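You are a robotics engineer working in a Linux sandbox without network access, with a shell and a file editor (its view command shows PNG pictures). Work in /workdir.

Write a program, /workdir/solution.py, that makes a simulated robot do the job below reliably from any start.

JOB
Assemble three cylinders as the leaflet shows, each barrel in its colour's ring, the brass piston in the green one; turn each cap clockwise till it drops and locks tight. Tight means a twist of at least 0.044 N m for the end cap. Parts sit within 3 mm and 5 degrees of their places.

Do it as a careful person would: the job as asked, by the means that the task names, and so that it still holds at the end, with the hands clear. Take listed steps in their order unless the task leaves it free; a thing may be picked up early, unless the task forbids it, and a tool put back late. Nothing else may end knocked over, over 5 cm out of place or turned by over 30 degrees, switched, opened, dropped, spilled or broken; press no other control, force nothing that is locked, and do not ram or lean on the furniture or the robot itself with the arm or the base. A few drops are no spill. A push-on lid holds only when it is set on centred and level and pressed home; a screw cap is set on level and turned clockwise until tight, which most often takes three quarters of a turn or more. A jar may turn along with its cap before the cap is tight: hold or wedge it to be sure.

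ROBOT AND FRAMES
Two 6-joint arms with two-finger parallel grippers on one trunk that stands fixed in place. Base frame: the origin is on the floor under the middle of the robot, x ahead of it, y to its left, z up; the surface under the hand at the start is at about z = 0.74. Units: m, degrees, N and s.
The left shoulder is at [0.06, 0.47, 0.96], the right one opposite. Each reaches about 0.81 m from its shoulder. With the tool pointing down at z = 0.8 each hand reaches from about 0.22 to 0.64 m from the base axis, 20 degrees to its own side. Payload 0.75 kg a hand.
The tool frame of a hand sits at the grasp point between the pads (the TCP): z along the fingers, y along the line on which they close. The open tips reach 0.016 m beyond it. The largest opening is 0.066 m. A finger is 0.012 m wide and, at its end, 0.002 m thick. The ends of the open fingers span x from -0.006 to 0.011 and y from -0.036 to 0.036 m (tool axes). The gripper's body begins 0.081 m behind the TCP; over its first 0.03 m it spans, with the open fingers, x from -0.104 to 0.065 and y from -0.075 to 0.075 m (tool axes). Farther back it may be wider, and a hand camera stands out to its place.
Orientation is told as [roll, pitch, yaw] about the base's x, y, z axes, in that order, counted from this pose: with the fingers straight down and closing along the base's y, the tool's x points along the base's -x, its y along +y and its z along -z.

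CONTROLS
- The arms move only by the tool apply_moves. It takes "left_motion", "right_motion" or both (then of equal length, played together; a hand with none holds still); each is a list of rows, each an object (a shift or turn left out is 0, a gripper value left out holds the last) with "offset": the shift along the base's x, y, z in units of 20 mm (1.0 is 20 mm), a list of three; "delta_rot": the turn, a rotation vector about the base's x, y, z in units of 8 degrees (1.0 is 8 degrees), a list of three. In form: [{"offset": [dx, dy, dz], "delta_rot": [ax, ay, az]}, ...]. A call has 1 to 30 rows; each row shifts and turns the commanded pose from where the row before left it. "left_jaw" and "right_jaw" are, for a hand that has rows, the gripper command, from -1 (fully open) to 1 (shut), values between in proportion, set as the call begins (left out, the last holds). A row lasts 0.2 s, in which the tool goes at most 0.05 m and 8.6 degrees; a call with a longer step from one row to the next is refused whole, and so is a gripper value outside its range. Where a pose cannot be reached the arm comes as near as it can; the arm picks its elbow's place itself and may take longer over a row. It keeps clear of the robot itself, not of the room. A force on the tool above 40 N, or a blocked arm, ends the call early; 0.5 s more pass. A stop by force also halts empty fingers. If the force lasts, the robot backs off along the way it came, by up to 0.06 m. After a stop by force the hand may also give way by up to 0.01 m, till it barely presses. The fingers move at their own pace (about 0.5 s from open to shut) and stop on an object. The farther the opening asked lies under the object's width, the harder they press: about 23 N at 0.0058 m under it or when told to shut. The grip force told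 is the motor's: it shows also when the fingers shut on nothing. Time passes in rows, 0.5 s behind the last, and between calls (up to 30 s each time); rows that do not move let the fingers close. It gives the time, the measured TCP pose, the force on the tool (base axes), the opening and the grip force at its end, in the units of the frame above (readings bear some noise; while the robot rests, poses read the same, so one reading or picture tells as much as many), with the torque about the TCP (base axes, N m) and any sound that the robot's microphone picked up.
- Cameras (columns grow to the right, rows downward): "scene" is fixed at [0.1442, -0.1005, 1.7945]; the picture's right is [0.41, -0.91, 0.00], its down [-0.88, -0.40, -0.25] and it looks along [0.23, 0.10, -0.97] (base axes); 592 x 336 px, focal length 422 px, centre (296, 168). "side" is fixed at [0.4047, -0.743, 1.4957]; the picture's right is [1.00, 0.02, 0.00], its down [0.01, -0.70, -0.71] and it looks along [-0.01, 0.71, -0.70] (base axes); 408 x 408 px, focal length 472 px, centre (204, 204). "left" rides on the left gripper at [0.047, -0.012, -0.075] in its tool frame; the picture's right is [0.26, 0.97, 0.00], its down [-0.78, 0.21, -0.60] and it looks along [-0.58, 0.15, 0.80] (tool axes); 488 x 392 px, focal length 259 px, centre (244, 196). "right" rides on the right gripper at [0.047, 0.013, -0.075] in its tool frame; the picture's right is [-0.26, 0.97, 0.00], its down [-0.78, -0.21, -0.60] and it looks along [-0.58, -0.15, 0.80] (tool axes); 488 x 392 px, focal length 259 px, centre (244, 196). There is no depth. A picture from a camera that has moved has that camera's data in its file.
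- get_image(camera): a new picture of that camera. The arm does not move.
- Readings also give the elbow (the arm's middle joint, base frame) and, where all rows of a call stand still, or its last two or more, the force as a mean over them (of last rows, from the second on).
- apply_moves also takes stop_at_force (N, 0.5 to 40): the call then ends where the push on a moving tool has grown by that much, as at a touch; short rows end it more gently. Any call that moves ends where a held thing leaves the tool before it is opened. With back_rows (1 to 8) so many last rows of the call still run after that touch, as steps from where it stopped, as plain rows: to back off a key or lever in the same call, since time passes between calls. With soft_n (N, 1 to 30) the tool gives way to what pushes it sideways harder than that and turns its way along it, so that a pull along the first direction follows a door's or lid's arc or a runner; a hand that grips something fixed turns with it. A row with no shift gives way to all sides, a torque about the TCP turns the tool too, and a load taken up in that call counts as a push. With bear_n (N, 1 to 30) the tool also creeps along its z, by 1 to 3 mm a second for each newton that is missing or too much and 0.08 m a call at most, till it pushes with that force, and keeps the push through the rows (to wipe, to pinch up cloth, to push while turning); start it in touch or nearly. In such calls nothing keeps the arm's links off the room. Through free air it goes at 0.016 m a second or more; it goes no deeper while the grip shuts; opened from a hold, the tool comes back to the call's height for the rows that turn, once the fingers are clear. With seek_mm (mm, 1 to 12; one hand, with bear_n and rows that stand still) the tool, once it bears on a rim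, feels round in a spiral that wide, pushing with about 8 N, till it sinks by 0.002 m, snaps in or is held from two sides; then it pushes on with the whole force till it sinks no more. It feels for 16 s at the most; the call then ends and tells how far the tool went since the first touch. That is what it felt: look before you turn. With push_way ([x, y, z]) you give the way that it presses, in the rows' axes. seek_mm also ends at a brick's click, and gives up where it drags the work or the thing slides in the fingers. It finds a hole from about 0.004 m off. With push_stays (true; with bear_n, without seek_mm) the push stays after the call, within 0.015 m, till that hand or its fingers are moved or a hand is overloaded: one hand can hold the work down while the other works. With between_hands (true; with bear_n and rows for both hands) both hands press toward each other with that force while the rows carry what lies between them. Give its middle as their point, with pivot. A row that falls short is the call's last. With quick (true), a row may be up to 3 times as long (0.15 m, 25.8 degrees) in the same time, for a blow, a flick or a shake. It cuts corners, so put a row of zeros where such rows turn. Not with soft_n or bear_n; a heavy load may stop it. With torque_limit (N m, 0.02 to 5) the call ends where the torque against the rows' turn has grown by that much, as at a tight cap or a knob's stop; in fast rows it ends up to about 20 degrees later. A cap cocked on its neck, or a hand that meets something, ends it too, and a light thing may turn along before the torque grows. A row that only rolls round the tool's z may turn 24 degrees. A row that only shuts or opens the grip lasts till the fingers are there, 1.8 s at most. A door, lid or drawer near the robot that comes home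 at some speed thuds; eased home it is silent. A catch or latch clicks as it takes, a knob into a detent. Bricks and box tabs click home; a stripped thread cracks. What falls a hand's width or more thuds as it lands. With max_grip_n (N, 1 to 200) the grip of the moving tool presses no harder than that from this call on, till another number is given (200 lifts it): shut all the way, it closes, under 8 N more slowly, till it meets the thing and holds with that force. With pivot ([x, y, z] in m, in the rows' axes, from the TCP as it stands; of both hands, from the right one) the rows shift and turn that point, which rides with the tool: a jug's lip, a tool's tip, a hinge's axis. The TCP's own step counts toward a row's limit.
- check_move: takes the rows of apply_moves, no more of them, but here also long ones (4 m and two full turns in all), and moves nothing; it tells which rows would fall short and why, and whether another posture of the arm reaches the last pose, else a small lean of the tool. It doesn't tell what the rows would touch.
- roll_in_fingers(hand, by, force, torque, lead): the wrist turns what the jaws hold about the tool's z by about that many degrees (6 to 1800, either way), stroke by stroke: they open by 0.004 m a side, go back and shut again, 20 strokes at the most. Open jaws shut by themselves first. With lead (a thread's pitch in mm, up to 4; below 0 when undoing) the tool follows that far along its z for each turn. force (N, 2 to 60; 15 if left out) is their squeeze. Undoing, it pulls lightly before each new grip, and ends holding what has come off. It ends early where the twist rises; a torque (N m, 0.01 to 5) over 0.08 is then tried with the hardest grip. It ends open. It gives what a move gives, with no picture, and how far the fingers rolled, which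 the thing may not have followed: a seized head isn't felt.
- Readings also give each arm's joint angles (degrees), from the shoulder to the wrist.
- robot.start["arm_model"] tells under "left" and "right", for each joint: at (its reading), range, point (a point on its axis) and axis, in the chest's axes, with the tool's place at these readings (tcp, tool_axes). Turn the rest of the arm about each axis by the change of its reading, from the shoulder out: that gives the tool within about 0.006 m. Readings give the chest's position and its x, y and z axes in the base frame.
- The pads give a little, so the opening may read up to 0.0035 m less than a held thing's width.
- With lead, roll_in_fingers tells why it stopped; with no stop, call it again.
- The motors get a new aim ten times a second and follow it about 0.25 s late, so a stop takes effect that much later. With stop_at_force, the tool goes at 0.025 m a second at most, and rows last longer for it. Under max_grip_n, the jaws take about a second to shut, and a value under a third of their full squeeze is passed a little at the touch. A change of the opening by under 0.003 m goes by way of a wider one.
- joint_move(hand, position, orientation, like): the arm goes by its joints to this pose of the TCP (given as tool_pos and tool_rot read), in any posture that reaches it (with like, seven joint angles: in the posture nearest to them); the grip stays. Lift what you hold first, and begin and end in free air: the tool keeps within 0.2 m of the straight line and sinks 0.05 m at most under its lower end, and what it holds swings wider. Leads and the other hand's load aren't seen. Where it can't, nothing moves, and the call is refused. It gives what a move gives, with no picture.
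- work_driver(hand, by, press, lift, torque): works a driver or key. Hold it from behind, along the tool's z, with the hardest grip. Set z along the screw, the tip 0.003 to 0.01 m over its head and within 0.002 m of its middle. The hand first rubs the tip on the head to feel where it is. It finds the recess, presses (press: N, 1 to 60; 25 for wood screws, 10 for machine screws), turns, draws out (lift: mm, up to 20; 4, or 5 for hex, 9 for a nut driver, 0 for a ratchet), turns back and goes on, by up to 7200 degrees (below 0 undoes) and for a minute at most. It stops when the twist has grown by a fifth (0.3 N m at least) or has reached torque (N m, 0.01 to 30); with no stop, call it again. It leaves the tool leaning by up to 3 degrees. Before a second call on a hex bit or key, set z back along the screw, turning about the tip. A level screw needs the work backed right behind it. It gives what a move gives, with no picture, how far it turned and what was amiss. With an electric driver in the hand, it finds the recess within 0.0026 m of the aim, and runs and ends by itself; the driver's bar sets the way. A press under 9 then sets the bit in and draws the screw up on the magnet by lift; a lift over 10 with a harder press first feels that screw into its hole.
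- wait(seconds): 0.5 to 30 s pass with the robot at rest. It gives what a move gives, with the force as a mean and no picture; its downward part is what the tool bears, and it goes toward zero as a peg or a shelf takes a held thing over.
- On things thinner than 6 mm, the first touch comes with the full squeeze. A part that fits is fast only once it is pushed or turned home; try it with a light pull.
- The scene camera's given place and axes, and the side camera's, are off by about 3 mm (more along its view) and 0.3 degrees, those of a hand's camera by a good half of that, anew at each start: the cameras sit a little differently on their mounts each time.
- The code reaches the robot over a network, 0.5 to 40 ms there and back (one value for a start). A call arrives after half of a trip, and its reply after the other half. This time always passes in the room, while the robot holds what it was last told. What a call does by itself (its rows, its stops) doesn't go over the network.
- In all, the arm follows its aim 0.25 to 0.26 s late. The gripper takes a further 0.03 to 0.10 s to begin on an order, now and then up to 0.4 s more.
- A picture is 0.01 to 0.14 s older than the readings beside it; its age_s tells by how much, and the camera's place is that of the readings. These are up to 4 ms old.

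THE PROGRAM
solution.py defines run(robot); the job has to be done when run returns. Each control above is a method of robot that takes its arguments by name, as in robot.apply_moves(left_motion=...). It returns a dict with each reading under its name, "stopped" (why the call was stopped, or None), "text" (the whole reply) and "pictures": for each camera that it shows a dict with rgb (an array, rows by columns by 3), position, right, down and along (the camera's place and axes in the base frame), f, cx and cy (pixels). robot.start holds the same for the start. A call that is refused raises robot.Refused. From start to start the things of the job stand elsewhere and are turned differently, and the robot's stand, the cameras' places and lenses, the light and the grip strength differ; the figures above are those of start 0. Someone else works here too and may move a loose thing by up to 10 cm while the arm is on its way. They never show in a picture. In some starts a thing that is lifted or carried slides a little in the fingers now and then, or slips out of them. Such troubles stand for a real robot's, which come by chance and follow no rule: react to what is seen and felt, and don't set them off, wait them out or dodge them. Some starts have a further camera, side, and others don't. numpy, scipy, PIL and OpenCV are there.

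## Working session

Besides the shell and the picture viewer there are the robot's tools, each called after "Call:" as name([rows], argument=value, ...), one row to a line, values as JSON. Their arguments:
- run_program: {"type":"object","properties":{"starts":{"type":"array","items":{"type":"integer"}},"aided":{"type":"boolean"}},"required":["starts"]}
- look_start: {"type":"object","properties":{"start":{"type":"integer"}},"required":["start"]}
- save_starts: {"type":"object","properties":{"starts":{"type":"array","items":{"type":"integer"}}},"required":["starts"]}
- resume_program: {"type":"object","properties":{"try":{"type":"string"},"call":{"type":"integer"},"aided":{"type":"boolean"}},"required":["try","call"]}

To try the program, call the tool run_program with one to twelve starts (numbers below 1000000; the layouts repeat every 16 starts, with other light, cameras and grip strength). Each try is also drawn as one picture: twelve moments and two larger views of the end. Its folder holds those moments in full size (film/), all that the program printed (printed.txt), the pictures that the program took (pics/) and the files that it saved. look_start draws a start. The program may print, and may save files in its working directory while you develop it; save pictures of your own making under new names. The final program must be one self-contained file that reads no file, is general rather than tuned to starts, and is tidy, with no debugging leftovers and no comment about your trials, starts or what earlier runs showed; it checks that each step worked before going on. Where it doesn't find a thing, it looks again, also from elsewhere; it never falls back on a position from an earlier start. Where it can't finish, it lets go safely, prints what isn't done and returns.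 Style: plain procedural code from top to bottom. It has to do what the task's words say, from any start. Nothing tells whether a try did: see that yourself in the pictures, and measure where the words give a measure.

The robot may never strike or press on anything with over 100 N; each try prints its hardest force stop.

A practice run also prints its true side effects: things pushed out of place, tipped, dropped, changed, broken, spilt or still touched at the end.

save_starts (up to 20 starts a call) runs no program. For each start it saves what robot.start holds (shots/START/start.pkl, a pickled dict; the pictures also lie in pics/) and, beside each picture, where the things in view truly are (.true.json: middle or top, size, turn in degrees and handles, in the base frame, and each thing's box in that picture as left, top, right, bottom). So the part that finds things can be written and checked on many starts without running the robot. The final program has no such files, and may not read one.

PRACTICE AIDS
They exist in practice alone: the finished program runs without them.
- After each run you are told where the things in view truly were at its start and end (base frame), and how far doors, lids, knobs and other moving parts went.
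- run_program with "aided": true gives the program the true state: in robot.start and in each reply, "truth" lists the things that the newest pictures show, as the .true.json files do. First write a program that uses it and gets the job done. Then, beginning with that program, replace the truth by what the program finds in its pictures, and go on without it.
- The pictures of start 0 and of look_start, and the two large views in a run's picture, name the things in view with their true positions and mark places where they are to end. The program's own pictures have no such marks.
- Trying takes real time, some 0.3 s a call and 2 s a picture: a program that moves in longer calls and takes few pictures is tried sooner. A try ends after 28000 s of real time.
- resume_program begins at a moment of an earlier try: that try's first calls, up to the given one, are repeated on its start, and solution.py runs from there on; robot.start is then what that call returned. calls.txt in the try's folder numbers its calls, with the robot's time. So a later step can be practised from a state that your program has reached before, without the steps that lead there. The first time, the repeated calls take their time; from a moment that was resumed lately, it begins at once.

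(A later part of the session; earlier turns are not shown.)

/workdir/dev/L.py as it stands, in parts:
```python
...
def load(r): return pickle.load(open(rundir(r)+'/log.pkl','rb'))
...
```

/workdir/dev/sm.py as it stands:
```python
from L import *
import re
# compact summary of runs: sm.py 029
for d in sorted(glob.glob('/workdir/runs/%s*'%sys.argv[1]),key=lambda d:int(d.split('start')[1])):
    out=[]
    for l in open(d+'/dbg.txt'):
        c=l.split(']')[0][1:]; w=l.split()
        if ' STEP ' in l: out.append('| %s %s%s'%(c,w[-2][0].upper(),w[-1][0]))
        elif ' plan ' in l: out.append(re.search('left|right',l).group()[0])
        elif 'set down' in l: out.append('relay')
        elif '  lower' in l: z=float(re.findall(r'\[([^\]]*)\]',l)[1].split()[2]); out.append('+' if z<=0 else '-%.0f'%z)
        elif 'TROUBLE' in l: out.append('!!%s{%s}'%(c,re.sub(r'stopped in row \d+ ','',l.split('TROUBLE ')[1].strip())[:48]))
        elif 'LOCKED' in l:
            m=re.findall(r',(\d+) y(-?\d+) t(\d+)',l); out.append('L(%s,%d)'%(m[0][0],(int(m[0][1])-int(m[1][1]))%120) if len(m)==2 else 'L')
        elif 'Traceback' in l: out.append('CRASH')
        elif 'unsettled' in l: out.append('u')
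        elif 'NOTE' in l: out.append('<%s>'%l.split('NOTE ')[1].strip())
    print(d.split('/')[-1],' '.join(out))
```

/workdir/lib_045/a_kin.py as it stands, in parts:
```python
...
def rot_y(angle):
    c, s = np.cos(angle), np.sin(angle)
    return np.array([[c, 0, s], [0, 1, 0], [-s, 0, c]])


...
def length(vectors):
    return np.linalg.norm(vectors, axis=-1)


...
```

View /workdir/dev/ins.png

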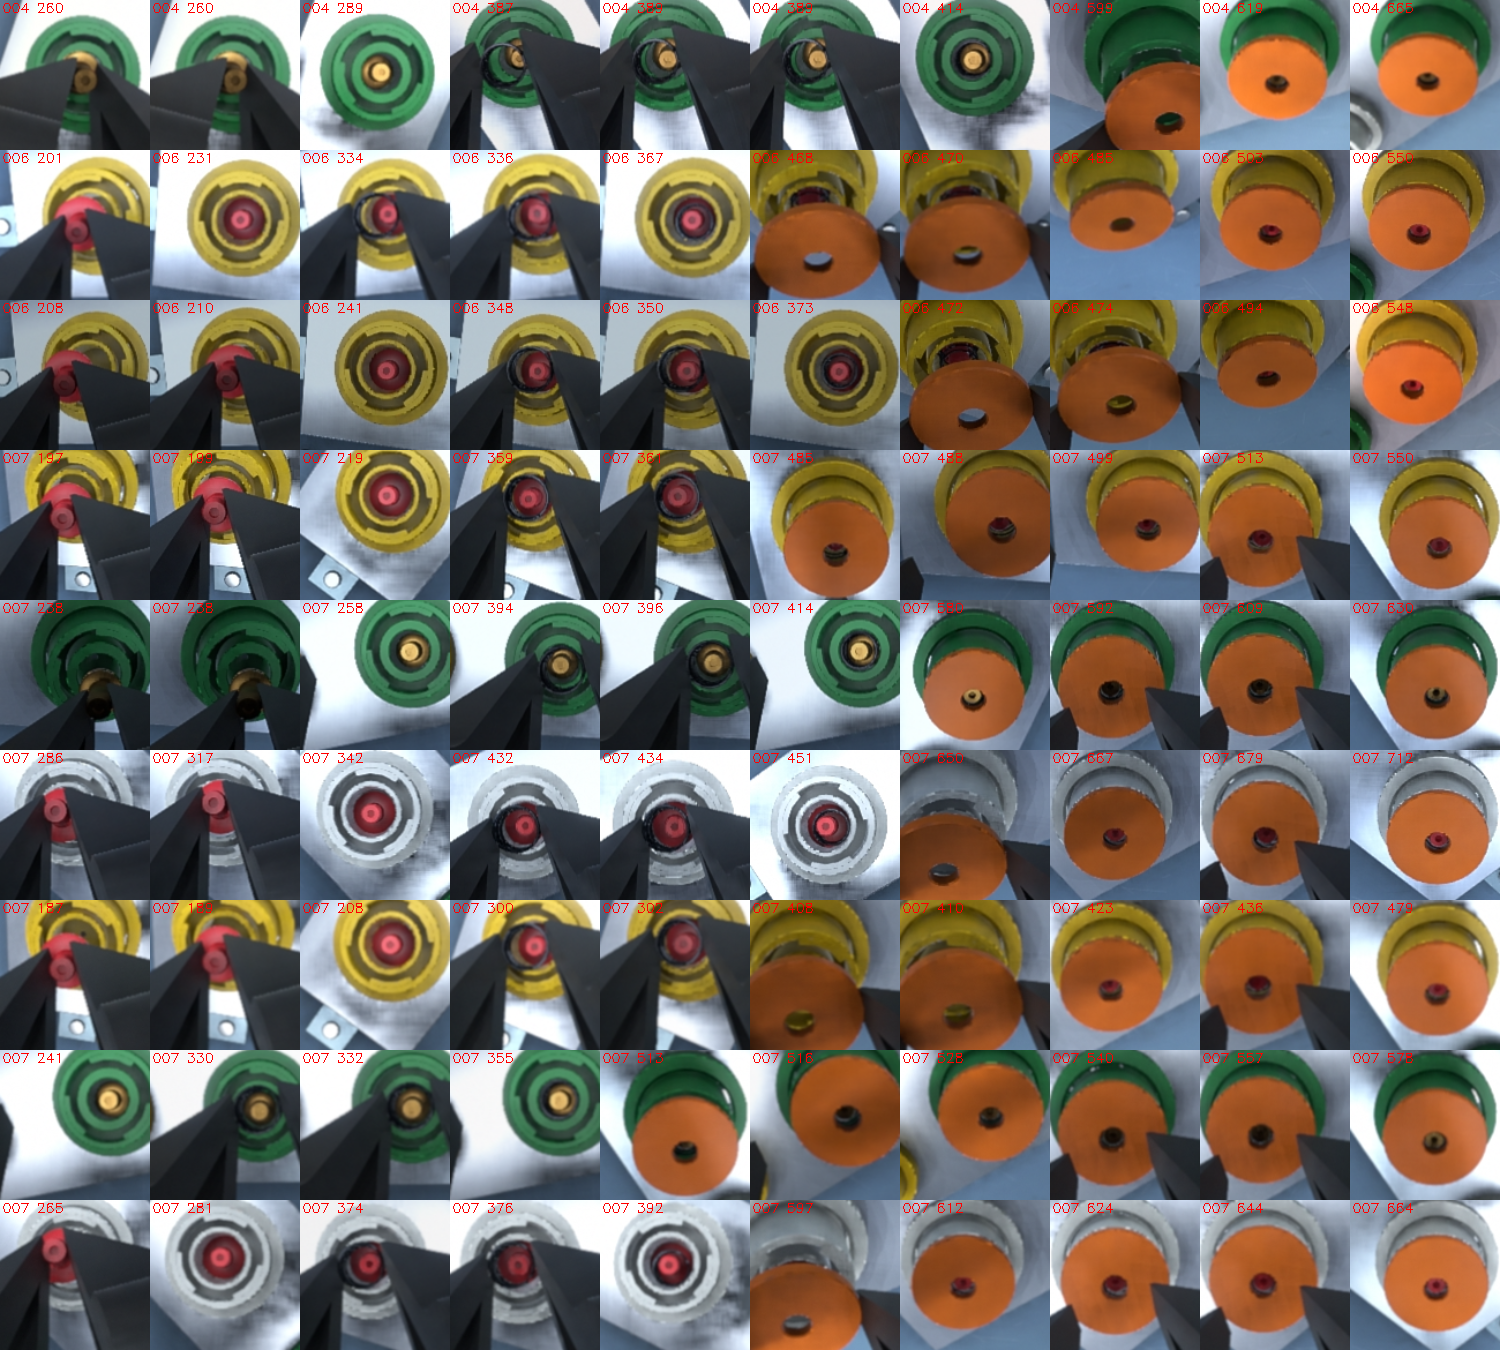

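```bash
cd /workdir/dev; cat L.py devwrap.py; cat > t68.py <<'EOF'
from L import *
# trace of wide-bore springs round the release
for d in sorted(sum([glob.glob('/workdir/runs/%s*'%a) for a in sys.argv[1:]],[]))[:2]:
    r=d.split('/')[-1]; D=load(r); jig=[n for n in D['notes'] if n['tag']=='mat'][0]['jig'][:2,3]
    c=np.array([round((jig[0]-.02)/.05)*.05+.02,round((jig[1]-.02)/.05)*.05+.02])
    for dy in (.08,):
        prev=None
        for i,l in enumerate(D['log']):
            for t in ([] if isinstance(l[2],str) else l[2].get('truth',[])):
                o=(np.array(t['centre'])-(*(c+(0,dy)),.769))*1000
                if 'spring' in t['name'] and length(o[:2])<8 and o[2]<20:
                    s=(tuple(o.round(1)),t['tilt'])
                    if s!=prev: print(r[9:],i,l[0][:5],o.round(1),t['tilt'],'jaw' if any('jaw' in k for k in l[1]) else '',end='; ')
                    prev=s; tt=t
        print()
print(tt)
EOF
python3 t68.py 045
```

```text
import glob,pickle,sys,os
exec(''.join(open(f).read() for f in sorted(glob.glob('/workdir/lib/*.py'))))
np.set_printoptions(precision=2,suppress=True,linewidth=220)
U=np.repeat([MM,DEG],3)
def dbg(*a): print(*[f"{x:.2f}" if isinstance(x,(float,np.floating)) else x for x in a])
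def note(*a,**k): pass
def slim(v): return None
def rundir(r): return r if os.path.isdir(r) else glob.glob(f'/workdir/runs/{r}')[0]
def load(r): return pickle.load(open(rundir(r)+'/log.pkl','rb'))
_PF={}
def picfile(r,call):
    if r not in _PF:
        F=sorted((f for f in glob.glob(rundir(r)+'/pics/*.png') if '/000_' not in f),key=lambda f:int(os.path.basename(f).split('_')[0]))
        _PF[r]=dict(zip([i+1 for i,l in enumerate(load(r)['log']) if l[0]=='get_image'][::-1],F[::-1]))
    return _PF[r][call]
def rgb(r,call): return cv2.imread(picfile(r,call))[:,:,::-1].copy()
def mask_fingers(view,opening):
    for side, corners in itertools.product((-1, 1), (FINGER_CORNERS, KNUCKLE_CORNERS)):
        pixels = project(view, carry(view['tool'], on_finger(corners, side, opening) * MM))
        hull = cv2.convexHull(np.round(pixels).astype(np.int32))
        cv2.fillConvexPoly(view["clear"], hull, 0); cv2.polylines(view["clear"], [hull], True, 0, 7)
def noteview(r,n):
    s=n['view']; im=rgb(r,s.get('call',n['call'])); v=make_view(dict(rgb=im,f=s['f'],cx=s['middle'][0]+.5,cy=s['middle'][1]+.5),s['camera']); v.update(s,rgb=im)
    if 'tool' in s: mask_fingers(v,s.get('opening',n.get('opening'))); balance_colours(v)
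    return v
def trace(D,h):
    out=[];P=None
    for i,(n,k,r) in enumerate(D['log']):
        if isinstance(r,str): continue
        if n=='joint_move' and k['hand']==h: P=frame(k['position'],Rotation.from_euler('xyz',k['orientation'],degrees=True).as_matrix()@rot_y(np.pi)); path=[inverse(h,P)]
        elif n=='apply_moves' and h+'_motion' in k and P is not None:
            path=[]
            for w in k[h+'_motion']:
                P=nudged(P,np.r_[np.round(np.array(w.get('offset',[0,0,0]))*.02,4),np.round(np.array(w.get('delta_rot',[0,0,0]))*8,2)*DEG]); path.append(inverse(h,P))
        else: continue
        a={'hand':h}; take_readings(a,r); out.append(dict(i=i+1,path=np.array(path),c=path[-1],q=a['q'],r=r,k=k,tau=jacobian(a['q']).T@np.r_[r[h+'_force'],r[h+'_torque']]))
    return out
def crop(v,centre,half,size=300,pts=(),text='',gamma=1):
    u=project(v,np.asarray(centre)); s=size/2/half
    M=np.array([[s,0,size/2-s*u[0]],[0,s,size/2-s*u[1]]])
    im=cv2.warpAffine((255*(v.get('rgb',v['image'])[:,:,::-1]/255.)**gamma).astype(np.uint8),M,(size,size),flags=cv2.INTER_CUBIC)
    for P,col in zip(pts,[(255,0,255),(255,255,0),(0,255,255),(0,0,255)]):
        for p in P@M[:,:2].T+M[:,2]: cv2.circle(im,(int(p[0]*16),int(p[1]*16)),12,col,-1,cv2.LINE_AA,4)
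    cv2.putText(im,text,(3,13),0,.42,(0,255,255),1); return im
def sheet(ims,cols,out='/workdir/v/a.png'):
    ims=list(ims)+[ims[0]*0]*(-len(ims)%cols); cv2.imwrite(out,np.vstack([np.hstack(ims[i:i+cols]) for i in range(0,len(ims),cols)]))
def truth_parts(D,call):
    """kind -> list of true things, as last seen up to this call"""
    out=[]
    for t in D['log'][call-1][2].get('truth',[]):
        k={'wide-bore barrel':'yellow barrel','narrow-bore barrel':'green barrel','large piston':'red piston','small piston':'brass piston','coil spring':'spring','end cap':'cap'}.get(t['name'])
        if k: out.append((k,np.array(t['centre'])-(0,0,SIZES[k][1]/2),t))
    return out
def all_truth(D,name):
    return [t for l in D['log'] if not isinstance(l[2],str) for t in l[2].get('truth',[]) if t['name']==name]
def tru(*a): return ''


# ================================================================ development only
import pickle as _pk, time as _time, traceback as _tb
np.set_printoptions(precision=2, suppress=True, linewidth=200)
_LOG = []
_NOTES = []
_TRUTH = {}
_OUT = []


def dbg(*a):
    _OUT.append(f"[{len(_LOG)}] " + " ".join(f"{x:.2f}" if isinstance(x, (float, np.floating)) else str(x) for x in a))


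def note(tag, **k):
    _NOTES.append(dict(k, tag=tag, call=len(_LOG)))


def slim(view):
    return {k: view[k] for k in ("camera", "tool", "q", "f", "middle", "call", "opening") if k in view}


_NAMES = {"yellow barrel": "wide-bore barrel", "white barrel": "wide-bore barrel", "green barrel": "narrow-bore barrel", "red piston": "large piston",
          "brass piston": "small piston", "spring": "coil spring", "cap": "end cap"}


def _near(pose, kind):
    c = [t for t in _TRUTH["last"] or [] if t["name"] == _NAMES[kind]]
    return min(c, key=lambda t: length(np.array(t["centre"]) - pose[:3, 3])) if c else None


def tru(pose, kind):
    t = _near(pose, kind)
    return "" if t is None else "T<%s %d,%d,%d y%d t%d>" % (kind.split()[-1], *np.round(np.array(t["centre"]) * 1000), t["yaw"], t["tilt"])


def phase_error(pose, kind, offset):
    t = _near(pose, kind)
    return None if t is None else (bearing(pose[:, 0]) / DEG - t["yaw"] - offset + 60) % 120 - 60


def show_parts(world):
    dbg("PARTS", " | ".join("%s %d,%d %.2f" % (p["kind"], *(p["pose"][:2, 3] * 1000), p["score"]) for p in sorted(world["loose"], key=lambda p: p["kind"])))


class _Proxy:
    def __init__(s, r):
        s._r = r; s.start = r.start; s.Refused = r.Refused
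        s._old = []
        if "REPLAY" in globals():
            import glob, os
            d = "/workdir/runs/" + REPLAY[0]; D = _pk.load(open(d + "/log.pkl", "rb")); s.start = D["start"]; s._old = D["log"][:REPLAY[1]]
            F = sorted((f for f in glob.glob(d + "/pics/*.png") if "/000_" not in f), key=lambda f: int(os.path.basename(f).split("_")[0]))
            for l in D["log"][::-1]:
                if l[0] == "get_image" and not isinstance(l[2], str):
                    for p in l[2]["pictures"].values():
                        if "file" not in p: p["file"] = F.pop()
        _TRUTH["last"] = s.start.get("truth")

    def __getattr__(s, n):
        f = getattr(s._r, n)

        def g(**k):
            try:
                if len(_LOG) < len(s._old):
                    m, _, r = s._old[len(_LOG)]; assert m == n, ("replay differs", len(_LOG), m, n)
                    if isinstance(r, str): raise s.Refused(r)
                    for p in r["pictures"].values(): p["rgb"] = cv2.imread(p["file"])[:, :, ::-1].copy()
                else: r = f(**k)
            except s._r.Refused as e:
                _LOG.append((n, k, str(e))); dbg("REFUSED", n, e); raise
            c = dict(r)
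            c["pictures"] = {a: {x: y for x, y in p.items() if x != "rgb"} for a, p in (r.get("pictures") or {}).items()}
            _LOG.append((n, k, c))
            if r.get("truth"): _TRUTH["last"] = r["truth"]
            if r.get("stopped"): dbg("STOPPED", r["stopped"])
            if r.get("sound"): dbg("SOUND", r["sound"])
            return r
        return g


_run = run


def run(robot):
    t = _time.time()
    try:
        robot = _Proxy(robot); _run(robot)
    except Exception:
        dbg(_tb.format_exc()); print(_tb.format_exc()[-600:])
    finally:
        _pk.dump(dict(start=robot.start, log=_LOG, notes=_NOTES), open("log.pkl", "wb"))
        open("dbg.txt", "w").write("\n".join(_OUT) + "\n")
        print("calls", len(_LOG), "real", round(_time.time() - t), "cpu", round(_time.process_time()))
11013 326 apply [-1.  2. 18.] 6 ; 11013 327 apply [-1.  1. 17.] 6 ; 11013 328 apply [-0.  1. 16.] 6 ; 11013 329 apply [-0.  1. 14.] 7 ; 11013 330 apply [-0.  0. 13.] 6 ; 11013 331 apply [-0.  1. 12.] 7 ; 11013 332 apply [-1.  1. 10.] 6 ; 11013 333 apply [-2.  2. 10.] 6 ; 11013 334 apply [-1.  2.  2.] 3 jaw; 11013 335 apply [-1.  1.  0.] 0 ; 11013 443 apply [-1.  1.  1.] 0 ; 11013 444 apply [-1.  1.  0.] 0 ; 11013 457 apply [-2.  0.  1.] 1 jaw; 11013 458 apply [-2.  0.  1.] 2 ; 11013 459 apply [-2.  1.  0.] 0 jaw; 11013 473 apply [-1.  0.  1.] 1 jaw; 11013 474 apply [-1.  0.  1.] 2 ; 11013 475 apply [-1.  0.  0.] 0 jaw; 11013 501 apply [-1.  1.  0.] 0 ; 11013 503 apply [-0.  1.  0.] 0 ; 11013 504 apply [-0.  2.  0.] 0 ; 11013 513 apply [-0.  1.  0.] 0 ; 11013 516 apply [1. 1. 0.] 0 ; 11013 519 apply [2. 1. 0.] 0 ; 
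20008 308 apply [-0. -1. 18.] 2 ; 20008 309 apply [ 1. -1. 18.] 2 ; 20008 310 apply [ 1.  0. 16.] 2 ; 20008 311 apply [ 1. -1. 16.] 2 ; 20008 312 apply [ 1. -1. 15.] 2 ; 20008 313 apply [-1.  0. 12.] 2 ; 20008 314 apply [ 1. -2. 13.] 2 ; 20008 315 apply [-0. -1. 11.] 2 ; 20008 316 apply [-0.  0. 10.] 2 ; 20008 317 apply [ 1. -2. 11.] 2 ; 20008 318 apply [ 1. -1. 11.] 2 ; 20008 319 apply [1. 1. 0.] 0 jaw; 20008 430 apply [1. 0. 1.] 1 ; 20008 431 apply [1. 1. 1.] 0 ; 20008 432 apply [ 1. -1.  0.] 0 jaw; 20008 452 apply [ 2. -1.  0.] 0 ; 20008 454 apply [ 1. -1.  0.] 0 ; 20008 457 apply [1. 0. 0.] 0 ; 20008 460 apply [ 1. -1.  0.] 0 ; 20008 462 apply [-0. -1.  0.] 0 ; 20008 463 apply [ 1. -1.  0.] 0 ; 20008 464 apply [1. 0. 0.] 0 ; 20008 470 apply [ 1. -1.  0.] 0 ; 20008 471 apply [-0. -1.  0.] 0 ; 20008 475 apply [-1. -1.  0.] 0 ; 20008 480 apply [-0. -1.  0.] 0 ; 20008 481 apply [-1. -1.  0.] 0 ; 
{'name': 'coil spring', 'centre': [0.469, 0.049, 0.769], 'size': [0.015, 0.015, 0.016], 'yaw': 73.0, 'tilt': 0, 'foot_top_z': [0.761, 0.777]}
```

```bash
cd /workdir/dev; cat > t68.py <<'EOF'
from L import *
from collections import Counter
# wide-bore springs: offset before release, after release, at the end
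R=[]
for d in sorted(sum([glob.glob('/workdir/runs/%s*'%a) for a in sys.argv[1:]],[])):
    r=d.split('/')[-1]; D=load(r); M=[n for n in D['notes'] if n['tag']=='mat']
    if not M: continue
    jig=M[0]['jig'][:2,3]
    c=np.array([round((jig[0]-.02)/.05)*.05+.02,round((jig[1]-.02)/.05)*.05+.02])
    for dy in (.08,-.08):
        S=[];B=None
        for i,l in enumerate(D['log']):
            for t in ([] if isinstance(l[2],str) else l[2].get('truth',[])):
                o=(np.array(t['centre'])-(*(c+(0,dy)),.769))*1000
                if 'barrel' in t['name'] and length(o[:2])<8: B=o
                if 'spring' in t['name'] and length(o[:2])<8 and o[2]<30: S.append((i,o,t['tilt'],B,l))
        k=[j for j,s in enumerate(S) if s[1][2]<.5]
        if not k or k[0]==0: continue
        j=max(j for j in range(k[0]) if S[j][1][2]>6 and not any('jaw' in x for x in S[j][4][1]))
        h='left' if 'left_motion' in S[j][4][1] else 'right'
        A=Rotation.from_euler('xyz',S[j][4][2][h+'_tool_rot'],degrees=True).as_matrix()@rot_y(np.pi); y=A[:2,1]/length(A[:2,1]); T=np.array([[-y[1],y[0]],y])
        R.append(dict(r=r,dy=dy,pre=S[j][1],tilt=S[j][2],post=S[k[0]][1],end=S[-1][1],bend=S[-1][3],bpost=S[k[0]][3],T=T,call=S[j][0]))
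pickle.dump(R,open('spr.pkl','wb'))
for key in ('pre','post','end','bpost','bend'):
    print(key,len(R),sorted(Counter(round(float(length(x[key][:2])),1) for x in R).items()),'tool mean',np.mean([x['T']@x[key][:2] for x in R],0),'sd',np.std([x['T']@x[key][:2] for x in R],0))
P={k:np.array([x[k][:2] for x in R]) for k in ('pre','post','end')}
print('corr pre/post',np.corrcoef(P['pre'].ravel(),P['post'].ravel())[0,1],'|post| |end|',np.corrcoef(length(P['post']),length(P['end']))[0,1])
print('height',sorted(Counter(round(x['pre'][2]) for x in R).items()),'tilt',sorted(Counter(x['tilt'] for x in R).items()))
for lo,hi in ((0,2),(3,4),(5,6),(7,30)): print(lo,hi,np.mean([length(x['post'][:2]) for x in R if lo<=x['tilt']<=hi]),np.mean([length(x['post'][:2]-x['pre'][:2]) for x in R if lo<=x['tilt']<=hi]))
EOF
python3 t68.py 036 037 040 041 045
```

```text
pre 103 [(0.0, 19), (1.0, 23), (1.4, 25), (2.0, 5), (2.2, 17), (2.8, 6), (3.0, 1), (3.2, 2), (4.1, 2), (4.5, 2), (6.3, 1)] tool mean [0.11 0.12] sd [1.1  1.53]
post 103 [(0.0, 11), (1.0, 29), (1.4, 31), (2.0, 11), (2.2, 15), (2.8, 1), (3.0, 2), (3.2, 3)] tool mean [-0.24  0.25] sd [1.17 1.05]
end 103 [(0.0, 11), (1.0, 30), (1.4, 22), (2.0, 19), (2.2, 20), (2.8, 1)] tool mean [-0.11 -0.1 ] sd [1.14 1.09]
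bpost 103 [(0.0, 74), (1.0, 28), (1.4, 1)] tool mean [-0.03 -0.04] sd [0.3  0.44]
bend 103 [(0.0, 80), (1.0, 23)] tool mean [-0.02 -0.04] sd [0.33 0.34]
corr pre/post 0.178260145725816 |post| |end| 0.2869909095627602
height [(7, 4), (8, 6), (9, 16), (10, 21), (11, 26), (12, 15), (13, 4), (14, 2), (15, 1), (17, 6), (18, 2)] tilt [(0, 1), (1, 2), (2, 10), (3, 16), (4, 20), (5, 28), (6, 14), (7, 9), (9, 1), (10, 1), (28, 1)]
0 2 1.281296480730189 1.4861790705832922
3 4 1.2828941692125773 1.3457527036616497
5 6 1.5372520951311786 2.0253230878536086
7 30 1.607605655388359 2.9079444658607283
```

```bash
cd /workdir/dev; cat > seq.py <<'EOF'
import sys,glob,json,numpy as np
# where the hand camera looked, in order: R = ring, else the place on the table
for run in sorted(sum([glob.glob('/workdir/runs/'+a) for a in sys.argv[1:]],[])):
    P=[]
    for f in sorted(glob.glob(run+'/pics/*.json'),key=lambda f:int(f.split('/')[-1].split('_')[0])):
        if 'scene' in f or 'side' in f or '/000_' in f: continue
        c=json.load(open(f)); p=np.array(c['position']); a=np.array(c['along']); P.append((int(f.split('/')[-1].split('_')[0]),p+a*(.765-p[2])/a[2],p[2]))
    out=[];last=None
    for n,p,z in P[16:]:
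        if last is None or np.linalg.norm(p-last)>.045: out.append([n,p,0,z])
        out[-1][2]+=1; last=p
    print(run.split('/')[-1],len(P),' '.join('%d:%d,%d%s*%d'%(n,p[0]*100,p[1]*100,'^' if z>.98 else '',k) for n,p,k,z in out))
EOF
python3 seq.py 047_start50005 047_start650001 047_start340005
```

```text
047_start340005 101 54:37,22*3 72:44,11*3 102:28,-4*3 121:39,3*3 153:30,15*3 175:41,-4*3 203:49,20*3 213:45,9*3 232:33,0*3 245:40,5*3 275:29,2*3 287:39,-9*3 314:27,4*3 335:44,11*3 355:26,-24*3 368:42,0*3 388:31,-27*3 403:43,-7*3 427:36,-28*2 432:36,-23*2 445:51,20*3 492:44,8*1 504:39,14*2 542:44,12*1 545:34,-39*1 548:27,-26*3 564:50,4*5 631:44,0*1 634:34,-33*1 638:31,-21*3 653:36,-6*5 723:41,-2*1
047_start50005 140 54:37,22*3 70:44,11*3 96:27,-4*3 110:39,3*3 138:36,-6*2 148:30,15*3 166:40,-4*3 192:49,20*3 209:45,10*3 232:33,0*3 245:39,5*3 271:29,2*3 284:38,-9*3 319:27,4*3 331:43,11*3 359:26,-24*3 376:42,0*3 399:32,-27*3 412:43,-8*3 440:35,-28*2 444:37,-23*2 458:51,20*2 483:44,9*1 496:39,14*2 535:44,12*1 538:33,-39*1 542:27,-26*3 558:50,3*7 641:44,0*1 644:35,-33*1 647:31,-21*3 662:36,-6*3 685:41,-10*6 729:35,-4*8 772:42,-10*4 801:35,-4*6 839:40,-10*6 875:35,-4*8 955:42,-2*1
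047_start650001 114 56:43,-7*3 68:50,0*3 94:35,2*3 107:49,-8*3 136:44,18*3 159:34,-3*4 190:49,-16*3 220:41,-3*3 234:49,0*3 265:132,0*1 267:113,-7*2 280:136,-123*1 291:37,-5*3 306:51,-5*3 333:40,-14*3 348:54,-18*3 370:38,-27*3 387:50,-2*3 411:49,-24*3 422:50,-10*3 469:56,3*3 484:36,-2*4 514:48,-16*3 562:33,-17*1 565:31,-22*1 567:36,-25*2 579:62,4*2 605:56,1*1 618:68,3*2 658:57,-2*1 662:31,-47*1 664:36,-42*3 678:58,-3*3 696:51,4*1 710:54,-5*1 722:55,0*2 762:56,-8*1 764:42,-38*1 768:38,-22*3 785:46,-16*5 849:52,-13*1
```

```bash
cd /workdir/dev; cat > strip.py <<'EOF'
import sys,glob,json,cv2,numpy as np
T=[]
for a in sys.argv[1:]:
    run,lo,hi=a.split(',')
    for f in sorted(glob.glob(f'/workdir/runs/{run}/pics/*.png')):
        n=int(f.split('/')[-1].split('_')[0])
        if int(lo)<=n<=int(hi):
            t=cv2.resize(cv2.imread(f)[60:260,144:344],(140,140),interpolation=cv2.INTER_AREA); cv2.putText(t,str(n),(2,12),0,.45,(0,0,255),1); T.append(t)
T+=[T[0]*0]*(-len(T)%10); cv2.imwrite('/workdir/dev/m6.png',np.vstack([np.hstack(T[i:i+10]) for i in range(0,len(T),10)]))
EOF
python3 strip.py 047_start50005,644,999 047_start50005,438,440 047_start50005,136,150
```

```text
(no output)
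```

View /workdir/dev/m6.png

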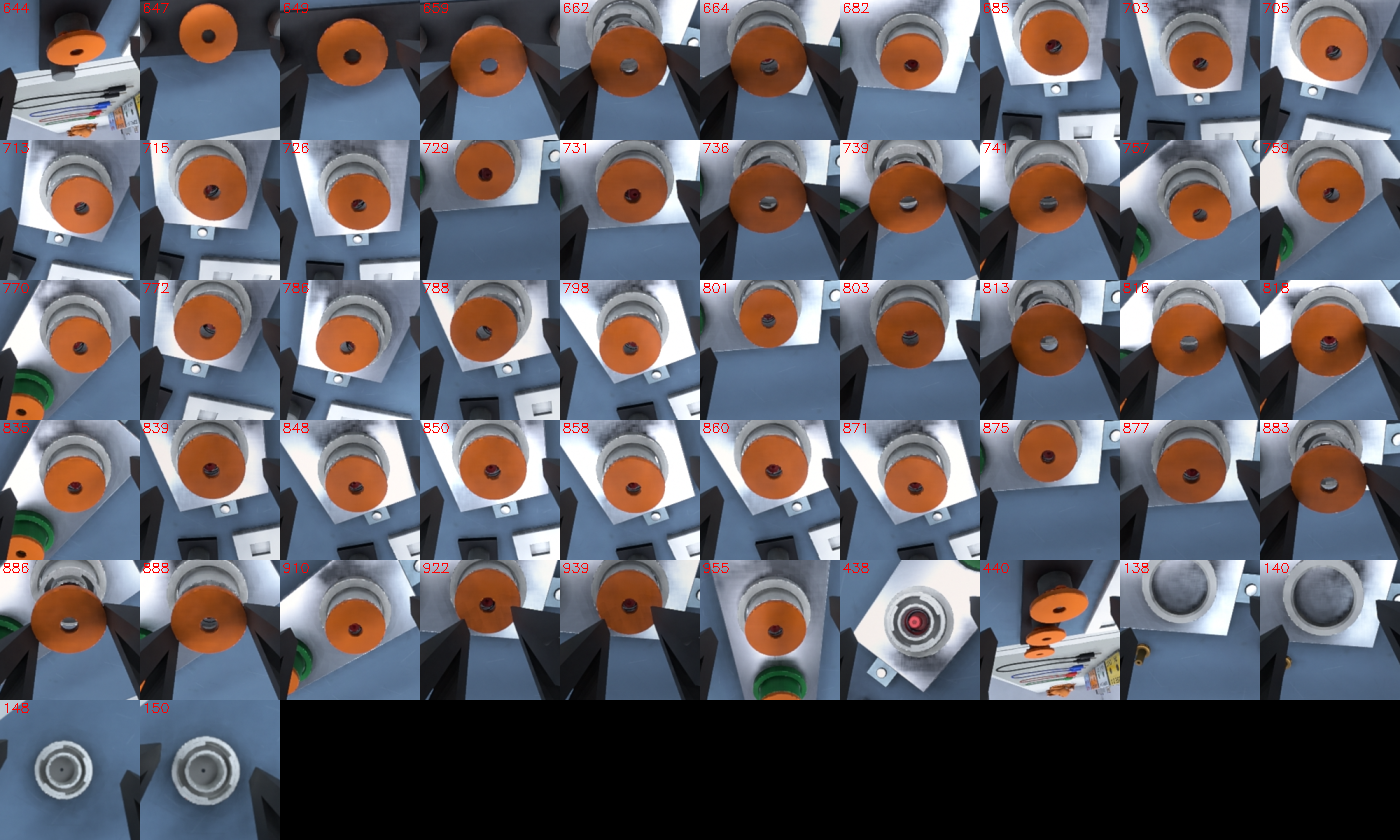

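```bash
cd /workdir/dev; python3 - <<'EOF'
from L import *
R=pickle.load(open('spr.pkl','rb'))
for x in R:
    if x['pre'][2]>13.5 or length(x['pre'][:2])>2.7: print(x['r'].replace('_start',':'),'y' if x['dy']>0 else 'w',x['call'],x['pre'].round().astype(int),x['tilt'],x['post'][:2].round().astype(int),end=' | ')
G=[x for x in R if x['pre'][2]<13.5 and x['r'][:3]>='040']
print('\n',len(G))
for k in ('pre','post','end'): print(k,np.mean([x['T']@x[k][:2] for x in G],0),np.std([x['T']@x[k][:2] for x in G],0))
d=np.array([x['T']@(x['post']-x['pre'])[:2] for x in G]); print('drop',d.mean(0),d.std(0))
G=[x for x in R if x['pre'][2]<13.5]
for name,f in (('centred',lambda x:length(x['pre'][:2])<1.1),('off',lambda x:length(x['pre'][:2])>1.1),('low',lambda x:x['pre'][2]<9.5),('high',lambda x:x['pre'][2]>10.5),('upright',lambda x:x['tilt']<=3),('tilted',lambda x:x['tilt']>=5),('centred,upright',lambda x:x['tilt']<=3 and length(x['pre'][:2])<1.1),('post<=1',lambda x:length(x['post'][:2])<1.1),('post>=2',lambda x:length(x['post'][:2])>1.9)):
    g=[x for x in G if f(x)]; print(name,len(g),'rms post %.2f end %.2f'%tuple(np.sqrt(np.mean([length(x[k][:2])**2 for x in g])) for k in ('post','end')))
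EOF
python3 sm.py 045 | sed -E 's/\| [0-9]+ [BPS][ygw] [lr] (u )?\+ (u )?//g' | cut -c1-230
```

```text
036:1 y 379 [ 1  1 18] 7 [ 1 -1] | 036:1 w 490 [ 2 -2 17] 4 [0 3] | 036:12 y 325 [ 1  4 17] 6 [ 0 -1] | 036:12 w 416 [ 0 -3 17] 5 [-2  0] | 036:13 y 316 [ 2  6 17] 7 [1 1] | 036:13 w 419 [ 2 -4 17] 7 [-1 -1] | 036:4 y 289 [ 2  2 18] 1 [ 0 -2] | 036:4 w 389 [ 4 -2 17] 7 [0 2] | 037:35 y 345 [-1 -4 10] 4 [0 0] | 037:36 w 409 [-2  0 15] 28 [ 1 -1] | 037:42 w 476 [-2 -2  9] 5 [0 1] | 037:43 w 408 [-2 -2 11] 4 [-2 -2] | 041:56 y 293 [ 2 -2 11] 2 [0 1] | 041:71 w 446 [ 1 -1 14] 7 [ 0 -1] | 045:11013 y 333 [-2  2 10] 6 [-1  1] | 045:23003 w 413 [ 1  1 14] 5 [ 1 -1] | 045:27009 w 592 [ 3  1 13] 3 [1 0] | 045:29011 y 327 [-1 -3 10] 3 [-1 -3] | 
 70
pre [0.28 0.17] [1.   1.12]
post [-0.16  0.15] [1.06 1.09]
end [-0.19  0.  ] [1.09 1.1 ]
drop [-0.44 -0.02] [1.43 1.03]
centred 42 rms post 1.42 end 1.53
off 50 rms post 1.72 end 1.64
low 26 rms post 1.53 end 1.59
high 45 rms post 1.57 end 1.53
upright 28 rms post 1.50 end 1.57
tilted 45 rms post 1.73 end 1.63
centred,upright 14 rms post 1.20 end 1.56
post<=1 38 rms post 0.84 end 1.43
post>=2 28 rms post 2.35 end 1.78
045_start11013 | 233 Pw r -8 + | 404 Cy r -2 <n39> <n39> L(779,2) | 527 Cg r -2 <n39> <n39> L(779,1) | 638 Cw r -3 L(779,119)
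045_start20008 | 393 Cy r -1 L(779,0) | 484 Cg r -2 L(779,1) | 567 Cw r -3 <n39> L(779,0)
045_start21001 | 235 Pw r u !!261{the fingers have missed the red piston} | 409 Cy r -2 L(779,3) | 498 Cg r -3 <n39> L(779,2) | 593 Cw r -2 <n39> L(779,112)
045_start22010 | 419 Cy r -2 L(779,10) | 504 Cg r -2 L(779,119) | 595 Cw r -3 <n39> L(779,3)
045_start23003 | 311 Sg r relay -5 | 418 Cy l -1 L(779,8) | 506 Cg r -2 <n39> L(779,8) | 619 Cw r -2 <n39> u L(779,1)
045_start24005 | 396 Cy r -1 L(779,4) | 492 Cg r -1 u L(779,7) | 596 Cw r -2 <n39> L(779,119)
045_start25012 | 403 Cy r -2 <n39> L(779,1) | 498 Cg r -2 L(779,2) | 585 Cw r -2 L(779,2)
045_start26000 | 351 Sw r !!354{the spring is not where it was} | 393 Cy r -2 L(779,113) | 476 Cg r -1 L(779,5) | 557 Cw r -3 <n39> L(779,2)
045_start27009 | 116 Bw l relay -8 | 215 Pg r relay -7 | 281 Pw r -8 -7 -8 -8 !!398{the piston does not go in} relay -6 | 479 Sg r -0 | 529 Sw l !!532{the spring is not where it was} | 535 Sw l relay -8 | 597 Cy r -1 L(779,2) | 69
045_start28002 | 278 Sy l !!282{the spring is not where it was} | 368 Sw r !!370{the spring is not where it was} <wall> | 412 Cy r -1 L(779,2) | 508 Cg r -2 L(779,4) | 594 Cw r -1 L(779,119)
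045_start29011 | 153 Py r -8 + | 414 Cy r -2 -1 L(779,118) | 520 Cg r -0 L(779,2) | 606 Cw r -2 <n39> L(779,2)
045_start30006 | 233 Pw r !!235{the red piston is not where it was} | 393 Cy r -2 <n39> L(779,119) | 483 Cg r + L(779,108) | 572 Cw r -2 L(779,0)
```

```bash
cd /workdir; a=$(ls runs/047_start70007/pics | grep png | awk -F_ '$1>361{print $1; exit}'); b=$(ls runs/047_start780007/pics | grep png | awk -F_ '$1>302{print $1; exit}'); python3 dev/t67.py 047_start60006,367,yellow,0.47,0 047_start560006,373,yellow,0.47,0 047_start70007,$a,yellow,0.37,-0.05 047_start70007,451,white,0.37,-0.21 047_start780007,$b,yellow,0.37,-0.05 047_start780007,392,white,0.37,-0.21
python3 dev/seq.py '046_*' '047_*' | sed -E 's/ [0-9]+:-?[0-9]+,-?[0-9]+(\^?)\*([0-9]+)/ \1\2/g; s/_start/:/' | awk '{printf "%s ", $1; for(i=3;i<=NF;i++) printf "%s", $i; print ""}'
cmp solution.py solution_045.py && cmp solution.py runs/047_start870010/solution.py && echo unchanged; grep -n -E "dbg|#D|truth|open\(|pickle|\bnote\(" solution.py; grep -n -E "^(import|from)" solution.py
```

```text
047_start60006 yellow barrel 0.92 spring 0.26 [ 0.7 -1.9] 2.0
047_start560006 yellow barrel 0.88 spring 0.3 [-0.1 -2.5] 2.5
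047_start70007 yellow barrel 0.89 spring 0.28 [-0.4 -1.3] 1.3
047_start70007 white barrel 0.94 spring 0.39 [0.7 0.5] 0.8
047_start780007 yellow barrel 0.97 spring 0.37 [-1.2 -0.3] 1.3
047_start780007 white barrel 0.85 spring 0.35 [-0.7 -0. ] 0.7
046:200 33333333333333333322312113321135221
046:201 3333333333343333331122121133211391
046:202 333333333333333333112231133112113341
046:203 33333333333343343331122123111111121112211121
046:204 333333333333333333112213133211351
046:205 1^13333333333333333331111212143214321
046:206 3333333313333331333313212113511351
046:207 3333133333333333333133211352113321
046:208 33333333333333331331332113521133221
046:209 3333343331111333333333431111212111232113521
046:210 3333331333333333333111123113212113521
046:211 333333333333333364321135113341
047:120004 3333333333333333331111111211335211333
047:340005 33333333333333333322312113511351
047:40004 333333333333333333111123214212143221
047:430013 333333333333333333222141431121133221
047:50005 333323333333333333322212113711336846681
047:560006 3333333333343335^1^1331332113321133221
047:60006 333333333336333613311211332113321
047:650001 33333433312133333333343112212113311211351
047:70007 36333333334333333132122113511351
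047:780007 3633333333333333313511332211351
047:870010 333313333333333333311112311342113341
047:900009 33333333333433333311221211332113341
unchanged
5:import itertools
7:import cv2
8:import numpy as np
9:from scipy.spatial.transform import Rotation
```

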